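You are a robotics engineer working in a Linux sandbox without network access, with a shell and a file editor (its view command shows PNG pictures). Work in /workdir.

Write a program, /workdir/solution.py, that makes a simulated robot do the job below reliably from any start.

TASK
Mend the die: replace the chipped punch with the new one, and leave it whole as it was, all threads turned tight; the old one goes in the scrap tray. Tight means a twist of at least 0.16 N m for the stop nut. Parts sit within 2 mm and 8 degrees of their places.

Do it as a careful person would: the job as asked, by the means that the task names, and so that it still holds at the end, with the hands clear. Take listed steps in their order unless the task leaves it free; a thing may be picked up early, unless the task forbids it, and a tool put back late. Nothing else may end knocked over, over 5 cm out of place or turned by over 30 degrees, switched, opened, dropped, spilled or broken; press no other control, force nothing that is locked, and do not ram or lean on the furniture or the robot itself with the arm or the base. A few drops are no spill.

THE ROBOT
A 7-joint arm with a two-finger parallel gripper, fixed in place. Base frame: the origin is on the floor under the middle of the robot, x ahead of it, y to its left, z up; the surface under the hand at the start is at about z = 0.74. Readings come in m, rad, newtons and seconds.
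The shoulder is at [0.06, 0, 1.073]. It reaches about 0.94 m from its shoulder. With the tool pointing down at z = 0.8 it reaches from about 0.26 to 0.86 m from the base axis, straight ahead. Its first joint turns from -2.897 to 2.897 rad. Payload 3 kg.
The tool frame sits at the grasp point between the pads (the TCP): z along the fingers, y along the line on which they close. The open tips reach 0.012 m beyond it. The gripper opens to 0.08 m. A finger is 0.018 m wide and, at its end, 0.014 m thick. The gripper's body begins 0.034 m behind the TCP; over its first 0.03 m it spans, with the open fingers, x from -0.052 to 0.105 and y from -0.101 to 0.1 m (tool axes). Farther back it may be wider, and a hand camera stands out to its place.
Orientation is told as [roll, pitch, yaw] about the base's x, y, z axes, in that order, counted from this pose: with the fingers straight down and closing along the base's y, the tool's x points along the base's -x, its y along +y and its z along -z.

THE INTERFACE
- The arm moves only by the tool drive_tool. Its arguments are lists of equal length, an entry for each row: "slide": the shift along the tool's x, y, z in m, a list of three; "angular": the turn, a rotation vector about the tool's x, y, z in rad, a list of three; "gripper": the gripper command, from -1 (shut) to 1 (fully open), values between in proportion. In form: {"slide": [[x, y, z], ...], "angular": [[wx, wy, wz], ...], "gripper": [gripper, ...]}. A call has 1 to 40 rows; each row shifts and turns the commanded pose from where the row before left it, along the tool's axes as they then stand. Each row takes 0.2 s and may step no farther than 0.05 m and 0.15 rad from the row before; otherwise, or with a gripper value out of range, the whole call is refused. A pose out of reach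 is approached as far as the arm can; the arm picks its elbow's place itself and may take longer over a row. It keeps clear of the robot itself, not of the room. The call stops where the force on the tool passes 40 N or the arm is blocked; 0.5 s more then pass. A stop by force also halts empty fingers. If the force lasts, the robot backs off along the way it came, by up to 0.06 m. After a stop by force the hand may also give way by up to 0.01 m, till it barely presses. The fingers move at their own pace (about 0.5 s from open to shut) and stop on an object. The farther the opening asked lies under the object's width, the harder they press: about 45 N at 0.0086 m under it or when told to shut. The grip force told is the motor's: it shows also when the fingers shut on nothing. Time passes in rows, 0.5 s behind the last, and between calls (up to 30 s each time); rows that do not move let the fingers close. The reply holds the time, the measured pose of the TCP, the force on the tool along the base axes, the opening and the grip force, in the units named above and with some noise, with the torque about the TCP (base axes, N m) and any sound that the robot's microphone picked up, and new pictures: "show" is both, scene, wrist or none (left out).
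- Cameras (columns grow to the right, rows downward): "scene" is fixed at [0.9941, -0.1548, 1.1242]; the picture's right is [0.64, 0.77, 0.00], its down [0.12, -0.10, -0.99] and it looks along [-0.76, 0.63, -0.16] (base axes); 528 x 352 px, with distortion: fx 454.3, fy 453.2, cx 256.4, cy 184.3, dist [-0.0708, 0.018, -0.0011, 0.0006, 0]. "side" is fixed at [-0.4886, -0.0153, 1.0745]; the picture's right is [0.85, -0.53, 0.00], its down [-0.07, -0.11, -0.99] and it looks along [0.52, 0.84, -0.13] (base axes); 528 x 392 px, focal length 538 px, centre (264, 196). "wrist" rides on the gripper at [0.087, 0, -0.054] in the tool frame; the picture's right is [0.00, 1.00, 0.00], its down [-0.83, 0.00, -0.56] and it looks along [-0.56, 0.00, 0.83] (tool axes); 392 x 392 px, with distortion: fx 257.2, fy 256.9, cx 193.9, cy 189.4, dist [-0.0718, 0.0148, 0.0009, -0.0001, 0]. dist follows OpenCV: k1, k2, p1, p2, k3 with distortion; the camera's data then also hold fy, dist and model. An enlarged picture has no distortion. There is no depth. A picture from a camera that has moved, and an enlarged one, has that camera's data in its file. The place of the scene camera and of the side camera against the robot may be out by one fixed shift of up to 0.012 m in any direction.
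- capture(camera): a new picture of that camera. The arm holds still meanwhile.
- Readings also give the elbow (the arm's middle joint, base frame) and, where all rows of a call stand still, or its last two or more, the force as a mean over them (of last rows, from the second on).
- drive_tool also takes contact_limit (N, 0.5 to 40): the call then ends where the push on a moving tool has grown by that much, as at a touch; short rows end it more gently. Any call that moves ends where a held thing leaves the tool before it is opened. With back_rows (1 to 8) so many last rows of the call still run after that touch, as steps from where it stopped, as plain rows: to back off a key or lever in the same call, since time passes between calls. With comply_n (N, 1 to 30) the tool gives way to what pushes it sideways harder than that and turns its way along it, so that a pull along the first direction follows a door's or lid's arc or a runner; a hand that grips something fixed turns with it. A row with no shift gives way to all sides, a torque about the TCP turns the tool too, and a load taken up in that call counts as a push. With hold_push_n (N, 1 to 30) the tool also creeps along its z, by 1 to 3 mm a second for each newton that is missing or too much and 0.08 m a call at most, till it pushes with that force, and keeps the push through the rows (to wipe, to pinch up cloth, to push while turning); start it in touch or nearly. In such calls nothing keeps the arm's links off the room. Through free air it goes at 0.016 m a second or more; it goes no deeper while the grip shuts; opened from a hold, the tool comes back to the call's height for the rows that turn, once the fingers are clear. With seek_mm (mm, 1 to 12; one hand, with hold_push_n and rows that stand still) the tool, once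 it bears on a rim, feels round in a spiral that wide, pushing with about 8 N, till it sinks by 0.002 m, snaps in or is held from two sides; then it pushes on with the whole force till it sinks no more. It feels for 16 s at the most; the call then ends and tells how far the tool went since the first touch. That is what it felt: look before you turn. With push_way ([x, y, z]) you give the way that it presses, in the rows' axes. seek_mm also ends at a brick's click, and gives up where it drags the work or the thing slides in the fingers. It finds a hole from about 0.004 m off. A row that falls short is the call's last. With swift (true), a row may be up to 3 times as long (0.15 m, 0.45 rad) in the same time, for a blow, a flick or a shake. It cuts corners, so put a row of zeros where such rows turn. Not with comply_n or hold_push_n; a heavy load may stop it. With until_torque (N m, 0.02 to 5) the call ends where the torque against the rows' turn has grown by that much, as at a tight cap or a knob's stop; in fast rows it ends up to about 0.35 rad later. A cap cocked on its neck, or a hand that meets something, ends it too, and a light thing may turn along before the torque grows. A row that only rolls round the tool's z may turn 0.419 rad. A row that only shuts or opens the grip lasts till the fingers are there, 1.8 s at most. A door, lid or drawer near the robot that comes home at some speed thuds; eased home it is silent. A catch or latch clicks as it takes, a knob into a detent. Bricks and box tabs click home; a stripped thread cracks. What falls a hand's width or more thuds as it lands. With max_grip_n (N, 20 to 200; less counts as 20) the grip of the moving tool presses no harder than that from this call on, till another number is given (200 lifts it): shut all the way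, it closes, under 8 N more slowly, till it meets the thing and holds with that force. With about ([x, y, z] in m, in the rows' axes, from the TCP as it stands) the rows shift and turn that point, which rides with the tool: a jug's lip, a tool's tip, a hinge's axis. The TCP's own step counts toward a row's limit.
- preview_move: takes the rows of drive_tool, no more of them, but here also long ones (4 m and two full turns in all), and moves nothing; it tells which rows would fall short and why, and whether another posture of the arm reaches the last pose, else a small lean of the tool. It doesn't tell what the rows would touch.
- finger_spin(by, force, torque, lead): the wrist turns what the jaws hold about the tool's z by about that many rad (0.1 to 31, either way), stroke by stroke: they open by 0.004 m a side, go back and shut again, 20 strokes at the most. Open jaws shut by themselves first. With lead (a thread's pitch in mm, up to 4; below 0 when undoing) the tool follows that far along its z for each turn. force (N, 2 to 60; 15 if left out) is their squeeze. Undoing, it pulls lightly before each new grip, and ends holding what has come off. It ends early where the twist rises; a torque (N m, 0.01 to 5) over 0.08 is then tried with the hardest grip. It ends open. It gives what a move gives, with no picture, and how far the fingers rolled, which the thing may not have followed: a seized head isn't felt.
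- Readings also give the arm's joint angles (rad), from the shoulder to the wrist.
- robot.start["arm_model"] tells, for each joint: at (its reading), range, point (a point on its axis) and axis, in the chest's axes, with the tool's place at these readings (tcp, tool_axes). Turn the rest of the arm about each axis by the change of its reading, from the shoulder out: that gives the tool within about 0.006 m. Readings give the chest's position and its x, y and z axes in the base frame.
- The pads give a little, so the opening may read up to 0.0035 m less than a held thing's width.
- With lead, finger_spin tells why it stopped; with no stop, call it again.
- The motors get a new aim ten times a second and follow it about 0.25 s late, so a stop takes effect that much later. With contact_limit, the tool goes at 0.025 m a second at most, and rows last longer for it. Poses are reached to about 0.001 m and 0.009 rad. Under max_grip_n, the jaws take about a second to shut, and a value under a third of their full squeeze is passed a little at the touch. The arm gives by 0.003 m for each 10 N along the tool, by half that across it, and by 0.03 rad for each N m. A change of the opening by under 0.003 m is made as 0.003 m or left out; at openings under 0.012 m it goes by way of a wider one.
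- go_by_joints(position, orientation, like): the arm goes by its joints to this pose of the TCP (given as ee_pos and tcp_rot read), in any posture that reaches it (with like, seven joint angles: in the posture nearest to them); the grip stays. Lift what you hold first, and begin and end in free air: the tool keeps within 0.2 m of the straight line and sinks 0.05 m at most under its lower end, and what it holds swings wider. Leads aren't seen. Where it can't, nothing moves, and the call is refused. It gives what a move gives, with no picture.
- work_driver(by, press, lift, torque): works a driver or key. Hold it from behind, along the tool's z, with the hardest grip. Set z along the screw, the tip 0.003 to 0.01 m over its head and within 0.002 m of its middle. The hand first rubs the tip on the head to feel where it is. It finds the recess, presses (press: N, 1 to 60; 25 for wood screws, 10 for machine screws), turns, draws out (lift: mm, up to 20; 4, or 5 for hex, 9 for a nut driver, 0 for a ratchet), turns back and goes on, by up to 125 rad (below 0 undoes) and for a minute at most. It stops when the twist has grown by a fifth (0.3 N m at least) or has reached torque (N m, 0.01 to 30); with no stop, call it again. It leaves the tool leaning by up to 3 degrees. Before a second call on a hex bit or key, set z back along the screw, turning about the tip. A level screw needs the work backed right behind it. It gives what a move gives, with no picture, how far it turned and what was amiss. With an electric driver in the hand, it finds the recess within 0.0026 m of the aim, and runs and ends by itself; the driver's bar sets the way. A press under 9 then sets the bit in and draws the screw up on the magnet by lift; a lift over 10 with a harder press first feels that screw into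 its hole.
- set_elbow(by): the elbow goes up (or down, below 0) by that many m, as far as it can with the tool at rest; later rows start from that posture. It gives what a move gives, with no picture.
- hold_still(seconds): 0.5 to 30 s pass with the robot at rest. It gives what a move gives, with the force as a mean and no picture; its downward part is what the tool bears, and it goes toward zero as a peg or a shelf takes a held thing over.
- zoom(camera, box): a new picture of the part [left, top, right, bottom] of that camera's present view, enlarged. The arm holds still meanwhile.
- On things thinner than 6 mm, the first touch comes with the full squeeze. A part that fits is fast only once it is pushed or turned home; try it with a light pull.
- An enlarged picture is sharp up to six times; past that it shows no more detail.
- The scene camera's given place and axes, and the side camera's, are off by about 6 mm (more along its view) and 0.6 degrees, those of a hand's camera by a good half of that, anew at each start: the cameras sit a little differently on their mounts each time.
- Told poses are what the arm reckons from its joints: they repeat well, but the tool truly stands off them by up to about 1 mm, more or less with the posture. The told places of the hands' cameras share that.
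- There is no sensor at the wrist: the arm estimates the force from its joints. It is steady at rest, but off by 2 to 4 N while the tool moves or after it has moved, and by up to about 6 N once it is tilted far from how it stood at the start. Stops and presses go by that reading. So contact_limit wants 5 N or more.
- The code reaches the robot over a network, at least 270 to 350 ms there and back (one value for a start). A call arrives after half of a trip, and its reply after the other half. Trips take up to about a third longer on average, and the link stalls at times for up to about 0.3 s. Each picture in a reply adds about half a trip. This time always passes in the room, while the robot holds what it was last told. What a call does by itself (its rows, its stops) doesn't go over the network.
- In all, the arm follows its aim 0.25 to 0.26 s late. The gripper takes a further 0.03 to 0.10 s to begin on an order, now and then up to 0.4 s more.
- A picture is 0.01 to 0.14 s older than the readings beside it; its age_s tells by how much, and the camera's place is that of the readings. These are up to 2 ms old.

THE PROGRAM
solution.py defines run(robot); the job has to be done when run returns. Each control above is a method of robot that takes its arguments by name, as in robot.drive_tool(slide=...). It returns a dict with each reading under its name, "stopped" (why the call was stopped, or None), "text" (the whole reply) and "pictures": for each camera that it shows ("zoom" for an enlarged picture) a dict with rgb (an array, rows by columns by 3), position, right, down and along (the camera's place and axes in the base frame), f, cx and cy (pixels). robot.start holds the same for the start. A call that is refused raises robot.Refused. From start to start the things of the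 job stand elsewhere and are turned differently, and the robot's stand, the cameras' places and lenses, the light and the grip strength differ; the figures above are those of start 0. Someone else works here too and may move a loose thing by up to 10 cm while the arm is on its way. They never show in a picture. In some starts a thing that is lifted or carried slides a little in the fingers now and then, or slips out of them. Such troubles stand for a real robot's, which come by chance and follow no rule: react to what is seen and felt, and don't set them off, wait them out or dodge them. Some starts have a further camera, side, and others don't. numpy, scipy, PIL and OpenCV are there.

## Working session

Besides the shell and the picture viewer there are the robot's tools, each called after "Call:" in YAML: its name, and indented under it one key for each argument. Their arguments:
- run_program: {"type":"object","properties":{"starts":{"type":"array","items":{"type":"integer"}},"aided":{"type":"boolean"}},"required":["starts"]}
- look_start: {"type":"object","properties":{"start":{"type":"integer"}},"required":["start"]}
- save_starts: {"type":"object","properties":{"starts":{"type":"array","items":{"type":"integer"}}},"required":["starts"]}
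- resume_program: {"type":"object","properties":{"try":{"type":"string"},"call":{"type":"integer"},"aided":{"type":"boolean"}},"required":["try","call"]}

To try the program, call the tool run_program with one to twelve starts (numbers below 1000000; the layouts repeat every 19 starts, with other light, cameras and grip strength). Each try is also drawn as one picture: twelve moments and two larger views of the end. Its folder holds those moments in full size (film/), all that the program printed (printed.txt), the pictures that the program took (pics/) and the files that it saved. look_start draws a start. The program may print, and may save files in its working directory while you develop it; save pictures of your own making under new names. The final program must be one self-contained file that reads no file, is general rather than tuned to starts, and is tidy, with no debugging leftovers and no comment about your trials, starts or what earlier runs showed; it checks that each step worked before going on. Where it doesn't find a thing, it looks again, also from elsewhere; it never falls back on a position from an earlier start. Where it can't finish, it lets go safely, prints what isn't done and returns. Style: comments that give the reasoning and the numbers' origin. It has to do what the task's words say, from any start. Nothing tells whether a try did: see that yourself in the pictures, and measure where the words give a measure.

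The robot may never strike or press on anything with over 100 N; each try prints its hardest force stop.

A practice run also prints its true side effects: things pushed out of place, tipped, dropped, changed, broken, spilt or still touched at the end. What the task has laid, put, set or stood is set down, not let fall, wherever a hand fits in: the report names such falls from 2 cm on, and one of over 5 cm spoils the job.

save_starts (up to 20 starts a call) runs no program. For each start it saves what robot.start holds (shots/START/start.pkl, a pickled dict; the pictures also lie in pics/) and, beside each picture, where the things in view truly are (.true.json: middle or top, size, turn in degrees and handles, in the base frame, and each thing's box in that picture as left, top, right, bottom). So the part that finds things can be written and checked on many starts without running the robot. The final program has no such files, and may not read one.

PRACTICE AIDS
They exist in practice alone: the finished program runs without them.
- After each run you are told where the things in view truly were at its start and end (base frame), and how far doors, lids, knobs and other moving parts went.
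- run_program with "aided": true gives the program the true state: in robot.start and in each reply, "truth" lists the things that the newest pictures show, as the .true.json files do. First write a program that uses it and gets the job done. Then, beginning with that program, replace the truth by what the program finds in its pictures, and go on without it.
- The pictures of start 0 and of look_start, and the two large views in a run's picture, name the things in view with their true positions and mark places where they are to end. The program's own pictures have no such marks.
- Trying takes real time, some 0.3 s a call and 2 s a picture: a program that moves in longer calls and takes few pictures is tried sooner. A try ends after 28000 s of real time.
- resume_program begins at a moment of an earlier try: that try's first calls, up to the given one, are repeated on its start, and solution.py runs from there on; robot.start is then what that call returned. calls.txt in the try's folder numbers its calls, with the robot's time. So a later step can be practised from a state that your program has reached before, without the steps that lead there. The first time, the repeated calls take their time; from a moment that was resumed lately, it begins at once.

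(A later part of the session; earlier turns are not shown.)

```bash
cd /workdir && cat src/a_geom.py src/b_parts.py src/e_arm.py
```

```text
"""Mend the die: take off its two stop nuts, the shank plate and the backing pad, put the chipped
punch in the scrap tray and the new one in its place, build the die up again and tighten the nuts.

The die and its parts are described as simple solids. Fitting their edges to enlarged pictures of
the hand camera gives their poses to a few tenths of a millimetre, and the same solids, with one
of the hand, tell which grips are clear. Each part is looked at before it is gripped, in the
fingers, and after it is set down; one that has been moved or has slipped is sought and taken anew.

Lengths are in metres and angles in radians, unless said otherwise.
"""

from contextlib import suppress
from functools import lru_cache, partial
from itertools import islice, product

import cv2
import numpy as np
from scipy.optimize import least_squares
from scipy.spatial.transform import Rotation

MM = 0.001
UP = np.array([0.0, 0.0, 1.0])
TABLE = 0.74  # as told, and only a first guess: the die's foot gives the true level
SHOULDER = np.array([0.06, 0.0, 1.073])  # as told


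# ---------------------------------------------------------------- geometry

def turn(vector):
    """The matrix of a rotation vector."""
    return cv2.Rodrigues(np.asarray(vector, float))[0]


def turn_z(angle):
    return turn([0.0, 0.0, angle])


def turn_vector(R):
    return Rotation.from_matrix(R).as_rotvec()


def wrap(angle, period=2 * np.pi):
    return (angle + period / 2) % period - period / 2


def norm(v):
    return float(np.linalg.norm(v))


def circle(steps):
    return np.arange(steps) * 2 * np.pi / steps


def azimuth(p):
    """The point's bearing from the shoulder."""
    return float(np.arctan2(p[1] - SHOULDER[1], p[0] - SHOULDER[0]))


def at_height(p, z):
    return np.array([p[0], p[1], z])


class Pose:
    """A rigid placement: local points x lie at R x + t."""

    def __init__(self, t=(0, 0, 0), R=None):
        self.t = np.array(t, float)
        self.R = np.eye(3) if R is None else np.array(R, float)

    def __call__(self, x):
        return np.asarray(x, float) @ self.R.T + self.t

    def __mul__(self, other):
        return Pose(self(other.t), self.R @ other.R)

    def inverse(self):
        return Pose(-self.R.T @ self.t, self.R.T)

    def shifted(self, by):
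        return Pose(self.t + by, self.R)

    def nudged(self, x):
        """Shifted by x[:3] and turned by x[3:] about its own origin, in outer axes."""
        return Pose(self.t + x[:3], turn(x[3:]) @ self.R)

    @property
    def heading(self):
        """Direction of the local y axis, as a turn about the vertical."""
        return float(np.arctan2(-self.R[0, 1], self.R[1, 1]))

    @property
    def tilt(self):
        """Angle of the local z axis from the vertical."""
        return float(np.arccos(np.clip(self.R[2, 2], -1, 1)))


class Shape:
    """Cylinders and slabs: the edges they show and the space they fill. Built in mm, used in m."""

    def __init__(self):
        self.points, self.tangents = np.zeros((0, 3)), np.zeros((0, 3))
        self.walls, self.cylinders, self.boxes = [], [], []

    def _add(self, points, tangents):
        self.points = np.vstack([self.points, points * MM])
        self.tangents = np.vstack([self.tangents, tangents])
        return self

    def ring(self, r, z, x=0, y=0, start=0, span=2 * np.pi):
        """A level circle or arc of edge points."""
        n = max(3, int(r * span / 1.2))
        a = start + (np.arange(n) + 0.5) * span / n
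        return self._add(np.c_[x + r * np.cos(a), y + r * np.sin(a), np.full(n, z)],
                         np.c_[-np.sin(a), np.cos(a), np.zeros(n)])

    def line(self, a, b):
        a, b = np.array(a, float), np.array(b, float)
        n = max(2, int(norm(b - a) / 2.5))
        return self._add(a + np.outer((np.arange(n) + 0.5) / n, b - a),
                         np.tile((b - a) / norm(b - a), (n, 1)))

    def outline(self, hx, hy, z, corner):
        """A level rectangle of these half sizes, with rounded corners."""
        for s in (-1, 1):
            self.line((corner - hx, s * hy, z), (hx - corner, s * hy, z))
            self.line((s * hx, corner - hy, z), (s * hx, hy - corner, z))
        for i, (sx, sy) in enumerate(((1, 1), (-1, 1), (-1, -1), (1, -1))):
            self.ring(corner, z, sx * (hx - corner), sy * (hy - corner), i * np.pi / 2, np.pi / 2)
        return self

    def block(self, low, high):
        """A solid between two corners that shows no edges."""
        self.boxes.append((np.array(low) * MM, np.array(high) * MM))
        return self

    def box(self, xs, ys, zs):
        """A block between these limits, with its twelve edges."""
        for i in (0, 1):
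            for k in (0, 1):
                self.line((xs[0], ys[i], zs[k]), (xs[1], ys[i], zs[k]))
                self.line((xs[i], ys[0], zs[k]), (xs[i], ys[1], zs[k]))
                self.line((xs[i], ys[k], zs[0]), (xs[i], ys[k], zs[1]))
        return self.block(*np.sort([xs, ys, zs]).T)

    def slab(self, hx, hy, z0, z1, corner):
        self.outline(hx, hy, z0, corner).outline(hx, hy, z1, corner)
        self.block((-hx, corner - hy, z0), (hx, hy - corner, z1))
        return self.block((corner - hx, -hy, z0), (hx - corner, hy, z1))

    def rod(self, r, z0, z1, x=0, y=0, bevels=(0, 0)):
        """A cylinder with its two rims; a bevelled rim shows two edges, and None none."""
        self.walls.append(np.array([x, y, z0, z1, r]) * MM)
        inset = [b or 0 for b in bevels]
        self.cylinders.append(np.array([x, y, z0 + inset[0], z1 - inset[1], r]) * MM)
        for z, inward, bevel in ((z0, 1, bevels[0]), (z1, -1, bevels[1])):
            if bevel is not None:
                self.ring(r - bevel, z, x, y)
            if bevel:
                self.ring(r, z + inward * bevel, x, y)
        return self

    def join(self, other, x=0, y=0, z=0):
        d = np.array([x, y, z]) * MM
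        self._add((other.points + d) / MM, other.tangents)
        for mine, theirs in ((self.walls, other.walls), (self.cylinders, other.cylinders)):
            mine += [c + [d[0], d[1], d[2], d[2], 0] for c in theirs]
        self.boxes += [(low + d, high + d) for low, high in other.boxes]
        return self

    def corners(self):
        """For each solid, points whose convex hull it is."""
        for low, high in self.boxes:
            yield np.array(list(product(*zip(low, high))))
        for x, y, z0, z1, r in self.cylinders:
            yield np.array([(x + r * np.cos(a), y + r * np.sin(a), z) for a in circle(16) for z in (z0, z1)])

    def hides(self, points, eye, skin=0.3 * MM):
        """Which points are out of sight from the eye (both in this shape's frame). The solids
        shrink by the skin, so that they don't hide their own edges."""
        d = eye - points
        d[np.abs(d) < 1e-9] = 1e-9
        hidden = np.zeros(len(points), bool)
        for low, high in self.boxes:
            a, b = (low + skin - points) / d, (high - skin - points) / d
            hidden |= np.minimum(a, b).max(1).clip(0) < np.maximum(a, b).min(1).clip(None, 1)
        flat = (d[:, :2] ** 2).sum(1)
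        for x, y, z0, z1, r in self.cylinders:
            o = points[:, :2] - [x, y]
            middle = -(o * d[:, :2]).sum(1) / flat
            half = np.sqrt((middle ** 2 - ((o ** 2).sum(1) - (r - skin) ** 2) / flat).clip(0))
            a, b = (z0 + skin - points[:, 2]) / d[:, 2], (z1 - skin - points[:, 2]) / d[:, 2]
            hidden |= (np.maximum(middle - half, np.minimum(a, b)).clip(0)
                       < np.minimum(middle + half, np.maximum(a, b)).clip(None, 1))
        return hidden

    def edges(self, eye):
        """Points and tangents of the rims and outlines that are in sight from the eye."""
        points, tangents = [self.points], [self.tangents]
        for x, y, z0, z1, r in self.walls:
            d = eye[:2] - [x, y]
            if norm(d) > r:
                z = np.arange(z0 + MM, z1 - 0.7 * MM, MM)
                for side in (-1, 1):
                    a = np.arctan2(d[1], d[0]) + side * np.arccos(r / norm(d))
                    points.append(np.c_[np.tile([x + r * np.cos(a), y + r * np.sin(a)], (len(z), 1)), z])
                    tangents.append(np.tile(UP, (len(z), 1)))
        points, tangents = np.vstack(points), np.vstack(tangents)
        seen = ~self.hides(points, eye)
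        return points[seen], tangents[seen]

    def distance(self, points):
        """How far each point is from the solid (0 inside)."""
        gap = np.full(len(points), np.inf)
        for low, high in self.boxes:
            out = np.maximum(low - points, points - high).clip(0)
            gap = np.minimum(gap, np.linalg.norm(out, axis=1))
        for x, y, z0, z1, r in self.cylinders:
            radial = (np.hypot(points[:, 0] - x, points[:, 1] - y) - r).clip(0)
            axial = np.maximum(z0 - points[:, 2], points[:, 2] - z1).clip(0)
            gap = np.minimum(gap, np.hypot(radial, axial))
        return gap


# ---------------------------------------------------------------- the parts
# Sizes in mm, measured in enlarged hand-camera pictures. Each part's origin is the middle of
# its underside. The die's x runs from post to post and its y away from the robot.

POST = 52  # from the die's middle to each guide post

NUT = Shape().rod(13.95, 3, 13, bevels=(0, 0.5)).rod(8, 0, 3, bevels=(0, None)).ring(4.25, 13).ring(4.25, 0)
PAD = Shape().rod(17, 0, 12, bevels=(0, 0.6)).ring(13.5, 0)  # the ring is its recess for the punch's head
PUNCH = Shape().rod(13, 22, 36, bevels=(0, 1)).rod(8, 0, 22, bevels=(1, None))
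PLATE = (Shape().slab(67.8, 19.8, 0, 10, 6).rod(9.9, 10, 33.6, bevels=(0, 1))
         .ring(7.1, 10, POST).ring(7.1, 10, -POST))

# What stays in place: the base, the punch plate on its springs, and the posts with their studs.
FRAME = Shape().slab(91.7, 39.7, 0, 16.7, 3).slab(68, 20, 58, 67.9, 6)
for _s in (-1, 1):
    FRAME.rod(7, 68, 100.5, _s * POST, bevels=(None, 0)).rod(3.9, 100.5, 114, _s * POST, bevels=(None, 0.9))
    FRAME.cylinders.append(np.array([_s * POST, 0, 17, 58, 12.5]) * MM)  # spring
    FRAME.ring(5.5, 21.8, _s * 80, 27).ring(5.5, 21.8, _s * 80, -27)  # bolt heads
FRAME.cylinders.append(np.array([0, 0, 17, 40, 18]) * MM)  # die ring
WHOLE = Shape().join(FRAME).join(PAD, z=78).join(PLATE, z=90).join(NUT, POST, z=101).join(NUT, -POST, z=101)

STAND = Shape().slab(58, 25, 0, 22, 2)  # the wooden block for spare punches
HOLES = np.array([(-30, 0, 5), (30, 0, 5)]) * MM  # the floors of its two holes
TRAY = Shape().outline(55, 45, 30, 7).outline(52, 42, 30, 4).outline(55, 45, 0, 7)
TRAY.block((-53, -43, 0), (53, 43, 4))
for _s in (-1, 1):
    TRAY.block((_s * 53.5 - 1.5, -42, 0), (_s * 53.5 + 1.5, 42, 30))
    TRAY.block((-52, _s * 43.5 - 1.5, 0), (52, _s * 43.5 + 1.5, 30))
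TRAY_FLOOR = np.array(list(product((0, -30, 30), (-18, 18), (4,)))) * MM  # one close look covers each


@lru_cache
def jaws(opening):
    """The fingers at this opening (mm) and the face of the gripper's body, in the tool frame."""
    shape, h = Shape().box((-19, 19), (-100, 100), (-45, -34)), opening / 2
    for s in (-1, 1):
        shape.box((-9, 9), (s * h, s * (h + 14.5)), (-6, 12))
        shape.box((-10, 10), (s * (h + 7), s * (h + 20)), (-15, -6))
        shape.box((-10.5, 10.5), (s * (h + 7), s * (h + 26)), (-34, -15))
    return shape


@lru_cache
def hand(opening):
    """The jaws with the rest of the gripper, its camera and the wrist: the told sizes, with the
    finer ones taken from pictures of the fixed cameras."""
    shape = Shape().join(jaws(opening))
    for half, zs in ((23, (-62, -45)), (26, (-85, -62)), (33, (-105, -85))):
        shape.box((-half, half), (-101, 101), zs)
    shape.box((-54, -26), (-22, 22), (-85, -45))  # plug
    shape.box((26, 50), (-8, 8), (-100, -80)).box((50, 77), (-8, 8), (-92, -68))  # stalk
    shape.box((76, 113), (-14, 14), (-83, -46))  # camera
    shape.box((-28, 28), (-92, -40), (-137, -105))  # the knob on the last link
    return shape.rod(46, -160, -105).rod(53, -280, -160)  # the arm's last two links


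# ---------------------------------------------------------------- the arm and its camera

FINGERS_DOWN = np.diag([-1.0, 1.0, -1.0])  # the tool's axes at roll, pitch and yaw 0
TRAVEL = 0.925  # the longest part hangs 37 mm under the TCP and then clears the die by 24 mm


class Trouble(Exception):
    """A step did not go as planned; it may be tried again after a new look."""


def pointing_down(heading, lean=0.0):
    """Tool axes. With the heading along the arm, the camera is on the robot's side; a positive
    lean swings the fingers toward the camera's side."""
    return turn_z(heading) @ FINGERS_DOWN @ turn([0, lean, 0])


def in_reach(tool):
    """From the arm model: the wrist lies 0.207 m behind the TCP and 0.088 m aside, and the arm
    stretches to 0.719 m. The last joint's range bounds the heading."""
    axis = tool.R[:, 2]
    wrist = tool.t - 0.207 * axis - SHOULDER
    stretch = np.hypot(norm(np.cross(wrist, axis)) - 0.088, wrist @ axis)
    return 0.25 < stretch < 0.711 and abs(wrap(tool.heading - azimuth(tool.t) - 0.8)) < 2.45


class Arm:
    """Moves between absolute poses. Rows go on from the pose last commanded, so that is tracked."""

    def __init__(self, robot):
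        self.robot = robot
        self.opening = robot.start["grip_width"]
        self.held = self.hold = None  # the part in the fingers, and its pose in the tool frame
        self.read(robot.start)

    def read(self, reply):
        self.reply, self.width = reply, reply["grip_width"]
        turned = Rotation.from_euler("xyz", reply["tcp_rot"]).as_matrix()
        self.pose = self.aim = Pose(reply["ee_pos"], turned @ FINGERS_DOWN)

    def path(self, goal, step, turn_step):
        """Poses on the straight way, turning in the direction that the last joint has room for."""
        start = self.aim
        spin = wrap(goal.heading - start.heading)
        last = self.reply["joint angles"][6] + wrap(azimuth(goal.t) - azimuth(start.t)) - spin
        spin += 2 * np.pi * round((last + 0.785) / (2 * np.pi))  # -0.785 is the middle of its range
        swing = turn_vector(start.R.T @ turn_z(-spin) @ goal.R)
        n = int(max(norm(goal.t - start.t) / step, (abs(spin) + norm(swing)) / turn_step)) + 1
        return [Pose(start.t + s * (goal.t - start.t), turn_z(s * spin) @ start.R @ turn(s * swing))
                for s in np.arange(n + 1) / n]

    def rows(self, poses):
        steps = [a.inverse() * b for a, b in zip(poses, poses[1:])]
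        return {"slide": [step.t.tolist() for step in steps],
                "angular": [turn_vector(step.R).tolist() for step in steps],
                "gripper": [float(np.clip(self.opening / 0.04 - 1, -1, 1))] * len(steps)}

    def can_go(self, goal):
        return "would fall short" not in self.robot.preview_move(**self.rows(self.path(goal, 0.1, 0.3)))

    def gets_to(self, goal):
        """Is the straight way there open, if need be after taking the plain posture?"""
        if self.can_go(goal):
            return True
        self.unwind(azimuth(goal.t))
        return self.can_go(goal)

    def drive(self, poses, **options):
        """Go through the poses, 40 rows a call. Returns why the move stopped, or None."""
        for i in range(0, len(poses) - 1, 40):
            self.read(self.robot.drive_tool(**self.rows(poses[i:i + 41]), **options))
            if self.reply["stopped"]:
                return self.reply["stopped"]
            aim = poses[min(i + 40, len(poses) - 1)]
            off = np.r_[self.pose.t - aim.t, turn_vector(self.pose.R @ aim.R.T)]
            if norm(off[:3]) > 6 * MM or norm(off[3:]) > 0.06:
                raise Trouble("the arm fell short of its aim")
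            # Most of what is left is friction in the joints, which differs with every move.
            # Correcting a third of it each time removes only what persists.
            self.aim = aim.nudged(off / 3)
        return None

    def go(self, goal, step=0.03, turn_step=0.13):
        """A straight move through free air, with a last row to settle."""
        stop = self.drive(self.path(goal, step, turn_step) + [goal])
        if stop:
            raise Trouble(stop)

    def rise(self, z, step=0.025):
        if self.aim.t[2] < z - 2 * MM:
            self.go(Pose(at_height(self.aim.t, z), self.aim.R), step)

    def travel(self, goal, down=True):
        """Up, across above everything on the table, and down."""
        self.rise(TRAVEL)
        over = Pose(at_height(goal.t, max(goal.t[2], TRAVEL)), goal.R)
        if not self.gets_to(over):
            raise Trouble("the arm can't get there")
        self.go(over)
        if down and goal.t[2] < TRAVEL:
            self.go(goal, 0.02)

    def lower(self, goal, step=2 * MM, limit=6):
        """Go slowly, till a touch. The force reading wanders by 4 N, so 6 N is the lightest."""
        stop = self.drive(self.path(goal, step, 0.05) + [goal], contact_limit=limit)
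        if stop and "force" not in stop:
            raise Trouble(stop)
        return bool(stop)

    def grip(self, opening, force=200):
        self.opening = opening
        self.drive([self.aim] * 3, max_grip_n=force)

    def unwind(self, bearing):
        """Take the plain posture toward that bearing: from it, a straight way neither stretches
        the arm nor winds a joint to its end. For a wide swing the arm first folds upright, so as
        not to sweep the stand's mast. Radius and height are those of these joint angles."""
        folded = (0.063, 1.524, (-0.75, 0, 1.3, 0, 2.59, 0))
        plain = (0.496, 1.146, (-0.2, 0, 2.1, 0, 1.24, 0))
        self.rise(TRAVEL)
        here = azimuth(self.pose.t)
        if self.aim.t[2] < TRAVEL + 0.06:  # a move by joints may sag by 0.05 m
            self.go(self.aim.shifted(turn_z(here) @ [-0.04, 0, 0.06]))
        way = [(here, folded), (bearing, folded)] if abs(bearing - here) > 1.2 else []
        for angle, (radius, z, joints) in way + [(bearing, plain)]:
            angle = float(np.clip(angle, -2.8, 2.8))
            place = at_height(SHOULDER + radius * turn_z(angle)[:, 0], z)
            with suppress(self.robot.Refused):
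                self.read(self.robot.go_by_joints(position=place.tolist(), orientation=[0, 0, angle],
                                                  like=[angle, *joints]))


class Eye:
    """The hand camera."""

    def __init__(self, robot, arm):
        self.robot, self.arm = robot, arm
        self.lens = View(robot.start["pictures"]["wrist"])
        self.told = arm.pose.inverse() * self.lens.told
        self.mount, self.grey = Pose(), None

    def look(self, point=None, radius=0.0, blockers=()):
        """An enlarged picture of that point's surroundings (six times at most, past which it
        shows no more), or else the whole picture."""
        size, box = self.lens.size, [0, 0, *self.lens.size]
        if point is not None:
            q = (self.arm.pose * self.told * self.mount).inverse()(point)
            half = np.clip(radius * self.lens.f / max(q[2], 0.02), size[0] / 12, size[0] / 2)
            middle = np.clip(self.lens.centre + self.lens.f * q[:2] / max(q[2], 0.02), half, size - half)
            box = [*(middle - half), *(middle + half)]
        picture = self.robot.zoom(camera="wrist", box=[int(v) for v in box])["pictures"]["zoom"]
        fingers = (jaws(round(self.arm.width / MM)), self.arm.pose)
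        view = View(picture, self.mount, [fingers, *blockers], None if point is None else self.grey)
        self.grey = view.grey
        return view

    def stance(self, point, distance, heading, slant):
        """The tool pose from which the camera looks at the point, so far off the vertical."""
        sight = self.told.R[:, 2]
        R = pointing_down(heading, np.arccos(sight[2]) - slant)
        return Pose(point - R @ (self.told.t + distance * sight), R)
```

```bash
cd /workdir && cat runs/032_start11/printed.txt; grep -n "step\|fell short" runs/032_start11/trace.txt | cut -c1-200 | tail -40; tail -60 runs/032_start11/trace.txt | cut -c1-260
```

```text
new punch: there is no room to grip it
spin 90 lean 12 span 26.2 width 24.8
new punch: there is no room to grip it
spin 20 lean 20 span 26.0 width 24.8
new punch: there is no room to grip it
spin 40 lean 8 span 26.1 width 24.8
spin 60 lean -4 span 40.6 width 39.2
new punch: stopped in row 7: the held thing left the tool; the commanded pose is now the m
new punch: stopped in row 3: the held thing left the tool; the commanded pose is now the m
spin 80 lean 12 span 26.0 width 24.8
spin 140 lean 12 span 37.7 width 27.4
new punch: the arm fell short of its aim
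new punch: the arm fell short of its aim
new punch: the arm fell short of its aim
new punch: the arm fell short of its aim
new punch: the arm fell short of its aim
new punch: the arm fell short of its aim
new punch: the arm fell short of its aim
new punch: the arm fell short of its aim
new punch: the arm fell short of its aim
new punch: the arm fell short of its aim
new punch: the arm fell short of its aim
new punch: the arm fell short of its aim
Stopped: the new punch would not go to its place. Not done: stand.
1:--- step find the die, the tray and the new punch
464:>>> new punch: the arm fell short of its aim
470:>>> new punch: the arm fell short of its aim
476:>>> new punch: the arm fell short of its aim
482:>>> new punch: the arm fell short of its aim
488:>>> new punch: the arm fell short of its aim
494:>>> new punch: the arm fell short of its aim
500:>>> new punch: the arm fell short of its aim
506:>>> new punch: the arm fell short of its aim
512:>>> new punch: the arm fell short of its aim
518:>>> new punch: the arm fell short of its aim
524:>>> new punch: the arm fell short of its aim
530:>>> new punch: the arm fell short of its aim
346 drive_tool park/take/travel/go {} t 909.7 [0.5366, -0.0264, 0.818] [0.009, 0.922, 3.068] F [-1.4, 0.8, 1.4] M [-0.15, 0.1, -0.12] w 0.0383 0.0 None {'out of reach, approached as far as the arm can': 'row 7 (row 7: joint 5 at its end (1 is at the shoulder);
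>>> new punch: the arm fell short of its aim
347 drive_tool park/withdraw/rise/go {} t 912.1 [0.5364, -0.026, 0.8484] [0.009, 0.92, 3.07] F [-2.1, 1.1, 1.1] M [-0.23, 0.13, -0.19] w 0.0383 0.0 None {}
348 drive_tool park/withdraw/rise/go {} t 913.9 [0.5365, -0.0257, 0.9244] [0.009, 0.92, 3.07] F [-2.2, -0.4, 1.3] M [-0.04, -0.02, -0.13] w 0.0383 0.1 None {}
349 preview_move take/travel/gets_to/can_go 
350 drive_tool park/take/travel/go {} t 916.2 [0.5366, -0.0258, 0.9255] [0.009, 0.92, 3.07] F [-1.7, -0.3, 1.9] M [-0.03, 0.12, -0.18] w 0.0383 0.0 None {}
351 drive_tool park/take/travel/go {} t 918.4 [0.5365, -0.0256, 0.8192] [0.009, 0.922, 3.07] F [-2.2, -0.3, 2.2] M [0.0, 0.22, -0.03] w 0.0383 0.1 None {'out of reach, approached as far as the arm can': 'row 7 (row 7: joint 5 at its end (1 is at the shoulder);
>>> new punch: the arm fell short of its aim
352 drive_tool park/withdraw/rise/go {} t 920.8 [0.5361, -0.0255, 0.8492] [0.011, 0.92, 3.07] F [-2.8, 0.6, 2.0] M [-0.09, 0.12, -0.26] w 0.0383 0.1 None {}
353 drive_tool park/withdraw/rise/go {} t 922.6 [0.5358, -0.0256, 0.925] [0.009, 0.92, 3.07] F [-1.6, 0.8, 1.3] M [-0.19, 0.12, -0.17] w 0.0383 0.1 None {}
354 preview_move take/travel/gets_to/can_go 
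355 drive_tool park/take/travel/go {} t 924.9 [0.5367, -0.026, 0.9248] [0.01, 0.92, 3.079] F [-2.1, 1.2, 2.5] M [-0.25, 0.11, -0.23] w 0.0383 0.1 None {}
356 drive_tool park/take/travel/go {} t 927.0 [0.5364, -0.0259, 0.8201] [0.01, 0.922, 3.079] F [-2.9, 0.8, 2.6] M [-0.09, 0.07, -0.1] w 0.0383 0.0 None {'out of reach, approached as far as the arm can': 'row 7 (row 7: joint 5 at its end (1 is at the shoulder);
>>> new punch: the arm fell short of its aim
357 drive_tool park/withdraw/rise/go {} t 929.4 [0.5361, -0.0253, 0.8506] [0.01, 0.92, 3.079] F [-2.5, 1.8, 1.4] M [-0.23, 0.05, -0.3] w 0.0383 0.0 None {}
358 drive_tool park/withdraw/rise/go {} t 931.0 [0.5361, -0.0263, 0.9253] [0.01, 0.92, 3.079] F [-3.1, 1.1, 1.7] M [-0.11, 0.15, -0.34] w 0.0383 0.0 None {}
359 preview_move take/travel/gets_to/can_go 
360 drive_tool park/take/travel/go {} t 933.1 [0.5361, -0.0262, 0.9252] [-0.005, 0.923, 3.058] F [-3.1, 0.5, 1.1] M [-0.08, 0.16, -0.26] w 0.0383 0.1 None {}
361 drive_tool park/take/travel/go {} t 935.2 [0.5366, -0.0264, 0.8204] [0.009, 0.924, 3.07] F [-1.4, 0.1, 1.4] M [-0.11, 0.11, -0.06] w 0.0383 0.1 None {'out of reach, approached as far as the arm can': 'row 7 (row 7: joint 5 at its end (1 is at the shoulder)
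>>> new punch: the arm fell short of its aim
362 drive_tool park/withdraw/rise/go {} t 937.6 [0.5365, -0.026, 0.8503] [0.009, 0.924, 3.07] F [-3.0, 1.1, 1.2] M [-0.18, 0.03, -0.29] w 0.0383 0.2 None {}
363 drive_tool park/withdraw/rise/go {} t 939.2 [0.5363, -0.0265, 0.9247] [0.009, 0.922, 3.07] F [-2.3, 0.9, 1.2] M [-0.14, 0.0, -0.16] w 0.0383 0.0 None {}
364 preview_move take/travel/gets_to/can_go 
365 drive_tool park/take/travel/go {} t 941.9 [0.5362, -0.0265, 0.9247] [0.009, 0.923, 3.07] F [-2.4, 0.7, 1.0] M [-0.12, -0.02, -0.13] w 0.0383 0.1 None {}
366 drive_tool park/take/travel/go {} t 944.0 [0.5362, -0.0262, 0.8191] [0.009, 0.923, 3.07] F [-2.6, 0.5, 2.4] M [-0.14, 0.2, -0.02] w 0.0383 0.1 None {'out of reach, approached as far as the arm can': 'row 7 (row 7: joint 5 at its end (1 is at the shoulder);
>>> new punch: the arm fell short of its aim
367 drive_tool park/withdraw/rise/go {} t 946.4 [0.5358, -0.0257, 0.8494] [0.009, 0.923, 3.07] F [-2.0, 0.7, 0.8] M [-0.17, 0.16, -0.18] w 0.0383 0.0 None {}
368 drive_tool park/withdraw/rise/go {} t 948.2 [0.5361, -0.0264, 0.925] [0.009, 0.922, 3.07] F [-2.3, 0.6, 1.5] M [-0.15, 0.21, -0.26] w 0.0383 0.0 None {}
369 preview_move take/travel/gets_to/can_go 
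370 drive_tool park/take/travel/go {} t 950.8 [0.5361, -0.0263, 0.9249] [0.009, 0.923, 3.07] F [-2.2, 0.5, 1.5] M [-0.14, 0.21, -0.25] w 0.0383 0.0 None {}
371 drive_tool park/take/travel/go {} t 953.0 [0.5371, -0.0257, 0.819] [0.005, 0.916, 3.068] F [-1.9, 0.3, 2.1] M [-0.09, 0.14, -0.12] w 0.0383 0.0 None {'out of reach, approached as far as the arm can': 'row 7 (row 7: joint 5 at its end (1 is at the shoulder)
>>> new punch: the arm fell short of its aim
372 drive_tool park/withdraw/rise/go {} t 955.4 [0.5367, -0.0254, 0.8491] [0.005, 0.916, 3.07] F [-2.0, 1.5, 0.5] M [-0.19, 0.09, -0.32] w 0.0383 0.1 None {}
373 drive_tool park/withdraw/rise/go {} t 957.1 [0.5367, -0.026, 0.9248] [0.005, 0.916, 3.07] F [-2.1, 0.1, 1.4] M [-0.12, 0.1, -0.14] w 0.0383 0.0 None {}
374 preview_move take/travel/gets_to/can_go 
375 drive_tool park/take/travel/go {} t 959.7 [0.5353, -0.0266, 0.9248] [-0.005, 0.928, 3.061] F [-2.0, 1.3, 2.5] M [-0.25, 0.16, -0.27] w 0.0383 0.1 None {}
376 drive_tool park/take/travel/go {} t 961.9 [0.5365, -0.0262, 0.8214] [0.005, 0.922, 3.072] F [-2.4, 1.8, 0.8] M [-0.15, 0.02, -0.2] w 0.0383 0.1 None {'out of reach, approached as far as the arm can': 'row 7 (row 7: joint 5 at its end (1 is at the shoulder)
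>>> new punch: the arm fell short of its aim
377 drive_tool park/withdraw/rise/go {} t 964.3 [0.5363, -0.0262, 0.8511] [0.005, 0.922, 3.072] F [-3.1, 0.4, 1.0] M [-0.12, -0.02, -0.13] w 0.0383 0.0 None {}
378 drive_tool park/withdraw/rise/go {} t 965.9 [0.5364, -0.0261, 0.9252] [0.007, 0.922, 3.072] F [-2.7, -0.1, 1.2] M [-0.13, -0.06, -0.07] w 0.0383 0.1 None {}
379 preview_move take/travel/gets_to/can_go 
380 drive_tool park/take/travel/go {} t 968.5 [0.5364, -0.0261, 0.925] [0.007, 0.922, 3.072] F [-2.5, -0.1, 1.2] M [-0.13, -0.06, -0.07] w 0.0383 0.0 None {}
381 drive_tool park/take/travel/go {} t 970.7 [0.5369, -0.0268, 0.8213] [0.007, 0.925, 3.072] F [-2.0, 0.8, 1.2] M [-0.17, -0.05, -0.21] w 0.0383 0.0 None {'out of reach, approached as far as the arm can': 'row 7 (row 7: joint 5 at its end (1 is at the shoulde
>>> new punch: the arm fell short of its aim
382 drive_tool park/withdraw/rise/go {} t 973.1 [0.5366, -0.0268, 0.8515] [0.007, 0.923, 3.072] F [-2.7, 0.5, 1.6] M [-0.16, 0.09, -0.37] w 0.0383 0.1 None {}
383 drive_tool park/withdraw/rise/go {} t 974.7 [0.5363, -0.0258, 0.9248] [0.005, 0.923, 3.07] F [-2.2, 1.2, 2.1] M [-0.12, 0.27, -0.31] w 0.0383 0.1 None {}
384 preview_move take/travel/gets_to/can_go 
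385 drive_tool park/take/travel/go {} t 977.0 [0.5363, -0.0258, 0.9246] [0.007, 0.923, 3.072] F [-2.3, 1.1, 2.1] M [-0.12, 0.27, -0.29] w 0.0383 0.1 None {}
386 drive_tool park/take/travel/go {} t 979.2 [0.5358, -0.0269, 0.8198] [0.007, 0.925, 3.072] F [-1.4, 1.1, 1.3] M [-0.11, 0.15, 0.02] w 0.0383 0.0 None {'out of reach, approached as far as the arm can': 'row 7 (row 7: joint 5 at its end (1 is at the shoulder)
>>> new punch: the arm fell short of its aim
387 drive_tool park/withdraw/rise/go {} t 981.6 [0.5356, -0.0267, 0.85] [0.007, 0.923, 3.072] F [-2.8, 1.4, 1.5] M [-0.2, -0.03, -0.27] w 0.0383 0.1 None {}
388 drive_tool park/withdraw/rise/go {} t 983.4 [0.536, -0.0262, 0.9252] [0.007, 0.923, 3.072] F [-2.0, 0.7, 1.7] M [-0.1, 0.22, -0.39] w 0.0383 0.2 None {}
389 preview_move take/travel/gets_to/can_go 
390 drive_tool park/take/travel/go {} t 986.1 [0.536, -0.0261, 0.9251] [0.007, 0.923, 3.072] F [-2.1, 0.9, 1.8] M [-0.11, 0.23, -0.4] w 0.0383 0.1 None {}
391 drive_tool park/take/travel/go {} t 988.3 [0.5366, -0.0265, 0.8183] [0.005, 0.925, 3.072] F [-2.1, 0.8, 1.6] M [-0.22, 0.16, -0.16] w 0.0383 0.0 None {'out of reach, approached as far as the arm can': 'row 7 (row 7: joint 5 at its end (1 is at the shoulder
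>>> new punch: the arm fell short of its aim
392 drive_tool park/withdraw/rise/go {} t 990.7 [0.5363, -0.0263, 0.8483] [0.007, 0.923, 3.072] F [-2.1, 0.4, 1.3] M [-0.19, 0.03, -0.22] w 0.0383 0.1 None {}
393 drive_tool park/withdraw/rise/go {} t 992.4 [0.5362, -0.0252, 0.9248] [0.007, 0.92, 3.072] F [-2.5, 0.0, 1.4] M [-0.21, 0.16, -0.18] w 0.0383 0.1 None {}
>>> Stopped: the new punch would not go to its place. Not done: stand.
394 drive_tool _run_code/stand_clear/rise/go {} t 994.0 [0.537, -0.0257, 0.9848] [0.007, 0.92, 3.072] F [-1.1, 1.0, 1.5] M [-0.22, 0.23, -0.34] w 0.0383 0.0 None {}
```

```bash
cd /workdir && sed -n 440,466p runs/032_start11/trace.txt | cut -c1-420; cat dev/wrap.py; cat dev/skew.py; cat dev/ed.py
```

```text
318 drive_tool _trial/_lay/take/grip {'max_grip_n': 40} t 858.3 [0.5481, -0.0192, 0.7568] [-0.012, 0.213, -0.712] F [0.4, 1.5, 0.4] M [-0.17, 0.1, -0.07] w 0.0275 39.0 None {}
319 zoom _trial/_lay/take/see_hold 
   fit see_hold PUNCH 0.28 at [ 0.5685 -0.0194  0.7439] moved [ 0.1 -0.4 -4.4] tilt 77.7 turn [1.  1.1 0. ]
320 drive_tool _lay/take/rise/go {} t 861.2 [0.5484, -0.0192, 0.7867] [-0.012, 0.213, -0.712] F [-0.2, 1.7, -1.3] M [-0.08, 0.19, -0.24] w 0.0275 38.9 None {}
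321 drive_tool _lay/take/rise/go {} t 863.4 [0.5488, -0.0188, 0.9248] [-0.012, 0.213, -0.712] F [0.1, 1.2, -0.9] M [-0.13, 0.05, 0.0] w 0.0275 39.5 None {}
322 zoom _trial/_lay/put/see_hold 
   fit see_hold PUNCH 0.21 at [ 0.5693 -0.0188  0.912 ] moved [ 0.2 -0.2 -4.3] tilt 76.9 turn [ 0.3  0.4 -0. ]
323 preview_move put/travel/gets_to/can_go 
324 drive_tool _lay/put/travel/go {} t 866.2 [0.5474, -0.0206, 0.9246] [0.0, 0.208, -0.702] F [0.8, 0.3, -1.0] M [-0.01, 0.15, -0.03] w 0.0275 39.2 None {}
325 zoom _lay/put/check_spot/survey 
326 drive_tool _trial/_lay/put/go {} t 869.1 [0.5472, -0.0207, 0.7855] [0.0, 0.208, -0.702] F [0.3, 1.6, -1.0] M [-0.15, 0.07, -0.03] w 0.0274 38.8 None {}
327 zoom _trial/_lay/put/see_hold 
   fit see_hold PUNCH 0.23 at [ 0.5677 -0.0204  0.7731] moved [ 0.1 -0.1 -4.2] tilt 77.3 turn [ 1.3  0.1 -0. ]
328 drive_tool _trial/_lay/put/go {} t 870.8 [0.5474, -0.0208, 0.7844] [-0.009, 0.204, -0.694] F [-0.1, 0.5, -0.5] M [-0.14, 0.01, -0.06] w 0.0274 38.1 None {}
329 drive_tool _trial/_lay/put/lower {'contact_limit': 6} t 874.8 [0.5476, -0.0204, 0.7566] [-0.009, 0.204, -0.694] F [-0.5, 0.8, 1.4] M [-0.09, 0.05, -0.02] w 0.0274 38.2 stopped in row 16: the force on the tool changed by as much as was asked; the commanded pose now lies on the row's line, as far along as the tool got {'stopped in row 16': "the force on the tool changed by as much as was asked; the commanded pose n
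>>> spin 140 lean 12 span 37.7 width 27.4
330 drive_tool put/release/release/grip {'max_grip_n': 200} t 876.2 [0.5476, -0.0204, 0.7566] [-0.009, 0.204, -0.694] F [-0.1, 0.6, 0.7] M [-0.07, 0.03, -0.02] w 0.0493 0.0 None {}
331 drive_tool _trial/_lay/put/go {} t 878.2 [0.5468, -0.0206, 0.8016] [-0.009, 0.204, -0.694] F [-0.1, 1.0, -0.1] M [-0.11, 0.03, -0.12] w 0.0493 0.1 None {}
332 zoom _trial/_lay/put/see 
   fit see PUNCH 0.53 at [ 0.5706 -0.029   0.7483] moved [ 2.8 -9.   0.4] tilt 76.9 turn [ 4.3 -0.3 -0.7]
333 drive_tool park/take/rise/go {} t 881.5 [0.5472, -0.0213, 0.9252] [-0.009, 0.204, -0.694] F [0.7, 0.5, 0.5] M [0.02, 0.16, -0.02] w 0.0493 0.2 None {}
334 preview_move take/travel/gets_to/can_go 
335 drive_tool park/take/travel/go {} t 889.8 [0.5351, -0.0271, 0.9243] [0.007, 0.93, 3.069] F [-1.9, 1.0, 1.5] M [-0.09, 0.07, -0.16] w 0.0383 0.0 None {}
336 drive_tool park/take/travel/go {} t 892.1 [0.5362, -0.0265, 0.8202] [0.006, 0.923, 3.065] F [-2.2, 1.5, 2.1] M [-0.16, 0.13, -0.26] w 0.0383 0.0 None {'out of reach, approached as far as the arm can': 'row 7 (row 7: joint 5 at its end (1 is at the shoulder); short by 0.016 m and 0.0 rad)'}
>>> new punch: the arm fell short of its aim
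337 drive_tool park/withdraw/rise/go {} t 894.5 [0.5364, -0.0262, 0.8506] [0.004, 0.923, 3.063] F [-1.8, 0.8, 1.5] M [-0.19, 0.06, -0.15] w 0.0383 0.2 None {}
338 drive_tool park/withdraw/rise/go {} t 896.0 [0.5362, -0.0262, 0.925] [0.002, 0.921, 3.063] F [-3.4, 0.8, 1.9] M [-0.16, 0.05, -0.09] w 0.0383 0.0 None {}


# ======== development wrapper
import pickle as _pickle, sys as _sys, traceback as _tb
np.set_printoptions(precision=4, suppress=True, linewidth=200)
STATE = {}
class _Proxy:
    def __init__(s, r): s._r = r; s.start = r.start; s.Refused = r.Refused; s.truths = list(r.start.get('truth') or []); s.last = None; s.n = 0; s.log = open('trace.txt', 'w')
    def __getattr__(s, k):
        f = getattr(s._r, k)
        def call(**kw):
            r = f(**kw); s.n += 1
            if r.get('truth'): s.truths += r['truth']; s.last = r['truth']
            who = [fr.name for fr in _tb.extract_stack()[:-1] if fr.name not in ('<module>', 'run', '_run', 'g', '_logged', 'look', 'drive', 'bring')][-4:]
            if 'ee_pos' in r:
                print(s.n, k, '/'.join(who), {a: b for a, b in kw.items() if a not in ('slide', 'angular', 'gripper')}, 't', r['clock'], r['ee_pos'], r['tcp_rot'], 'F', r['ft_force'], 'M', r['torque'], 'w', r['grip_width'], r['finger_force'], r['stopped'],
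                      {a: b for a, b in r.items() if a not in ('clock','ee_pos','tcp_rot','ft_force','torque','grip_width','finger_force','stopped','text','truth','pictures','elbow','joint angles','chest position','chest axes','mean force',"joints allow a turn about the tool's z of",'stops so far')}, file=s.log, flush=True)
            else: print(s.n, k, '/'.join(who), r.get('would fall short', ''), file=s.log, flush=True)
            if k == 'zoom': s.picture = r['pictures']['zoom']
            return r
        return call
_LOG = []
_look = Eye.look
def _logged(self, point=None, radius=0.0, blockers=()):
    v = _look(self, point, radius, blockers)
    names = {id(b): a for a, b in globals().items() if isinstance(b, Shape)}
    pic = dict(self.robot.picture); pic['rgb'] = cv2.imencode('.png', np.ascontiguousarray(pic['rgb']))[1]
    _LOG.append(dict(n=self.robot.n, tag=_sys._getframe(1).f_code.co_name, pic=pic, p=self.arm.pose.t, R=self.arm.pose.R, w=self.arm.width, mount=(self.mount.t, self.mount.R), grey=v.grey,
                     point=point, radius=radius, truth=self.robot.last, blockers=[(names.get(id(s)), q.t, q.R) for s, q in blockers], fits=[]))
    v.entry = _LOG[-1]
    return v
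Eye.look = _logged
_fit = fit
def fit(views, shape, guesses, reach, slack):
    pose, score = _fit(views, shape, guesses, reach, slack)
    names = {id(b): a for a, b in globals().items() if isinstance(b, Shape)}
    for v in views:
        if hasattr(v, 'entry'): v.entry['fits'].append((names.get(id(shape)), pose.t, pose.R, score, guesses[0].t, guesses[0].R))
    if hasattr(views[0], 'entry'):
        d = guesses[0].inverse() * pose
        print('   fit', _sys._getframe(1).f_code.co_name, names.get(id(shape)), f'{score:.2f}', 'at', pose.t, 'moved', np.round((pose.t - guesses[0].t) * 1000, 1), 'tilt', round(np.degrees(pose.tilt), 1), 'turn', np.round(np.degrees(turn_vector(d.R)), 1), file=STATE['proxy'].log, flush=True)
    return pose, score
_init = Job.__init__
def _keep(self, robot): _init(self, robot); STATE['job'] = self; STATE['proxy'] = robot
Job.__init__ = _keep
import builtins as _b
def print(*a, **k):
    if 'file' not in k: _b.print('>>>', *a, file=STATE['proxy'].log, flush=True)
    _b.print(*([str(a[0])[:90]] if 'file' not in k else a), **k)
_SNAPS = []
def _snap(job, name):
    b, a = job.bench, job.arm
    P = lambda p: p and (p.t.tolist(), p.R.tolist())
    _SNAPS.append(dict(name=name, n=job.robot.n, die=P(b.die), tray=P(b.tray), stand=P(b.stand), card=b.card and ([x.tolist() for x in b.card[0].boxes[0]], P(b.card[1])),
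                       parts=[P(p.pose) for p in b.parts], mount=P(job.eye.mount), grey=None if job.eye.grey is None else job.eye.grey.tolist(), opening=a.opening, told=P(job.eye.told),
                       held=b.parts.index(a.held) if a.held else None, hold=P(a.hold)))
    print('--- step', name, file=STATE['proxy'].log, flush=True)
_steps = Job.steps
def _stepped(self):
    def wrapf(name, f):
        def g(*a): _snap(self, name); return f(*a)
        return g
    return [(name, wrapf(name, f), a) for name, f, a in _steps(self)]
Job.steps = _stepped
_run = run
def run(robot):
    try: _run(_Proxy(robot))
    finally:
        _pickle.dump(_LOG, open('log.pkl', 'wb'))
        b = STATE['job'].bench
        _pickle.dump({k: (v.t, v.R) for k, v in dict(die=b.die, card=b.card and b.card[1], tray=b.tray, stand=b.stand).items() if v}, open('state.pkl', 'wb'))
        _pickle.dump(_SNAPS, open('snaps.pkl', 'wb'))

# ---- practice only: try makeshift grips on the lying punch
def _lay(job):
    job.bring(job.bench.new, lambda: job.planner.side_spots(job.bench.new))
def _trial(job, spin, lean):
    part, pl = job.bench.new, job.planner
    holds = [h for h, (l, s) in zip(part.makeshift_holds(), product(range(-9, 10), range(36))) if s in (spin, 36 - spin) and l == lean]
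    def pick(part, ways, upright):
        del pl.pick
        return pl.grasp(part, ways[-1](), holds)
    pl.pick = pick
    def release():
        del job.release
        print(f'spin {spin}0 lean {lean * 4} span {part.span(job.arm.hold) / MM:.1f} width {job.arm.width / MM:.1f}')
        job.release()
    job.release = release
    _lay(job)
_steps2 = Job.steps
def _with(self):
    s = _steps2(self); rng = np.random.default_rng(int(self.robot.start['pictures']['wrist']['rgb'].sum()))
    trials = [(9, int(rng.integers(-1, 6)))] + [(int(k), int(rng.integers(-1, 6))) for k in rng.permutation([2, 3, 4, 5, 6, 7, 8, 10, 11, 12, 13, 14, 15, 16])[:5]]
    return s[:1] + [('lay', _lay, (self,))] + [(f'trial {t}', _trial, (self, *t)) for t in trials] + [('stand', self.park, (self.bench.new,))]
Job.steps = _with
def edit(p,*pairs):
    s=open(p).read()
    for old,new in pairs:
        assert s.count(old)==1,old
        s=s.replace(old,new)
    open(p,'w').write(s)
```

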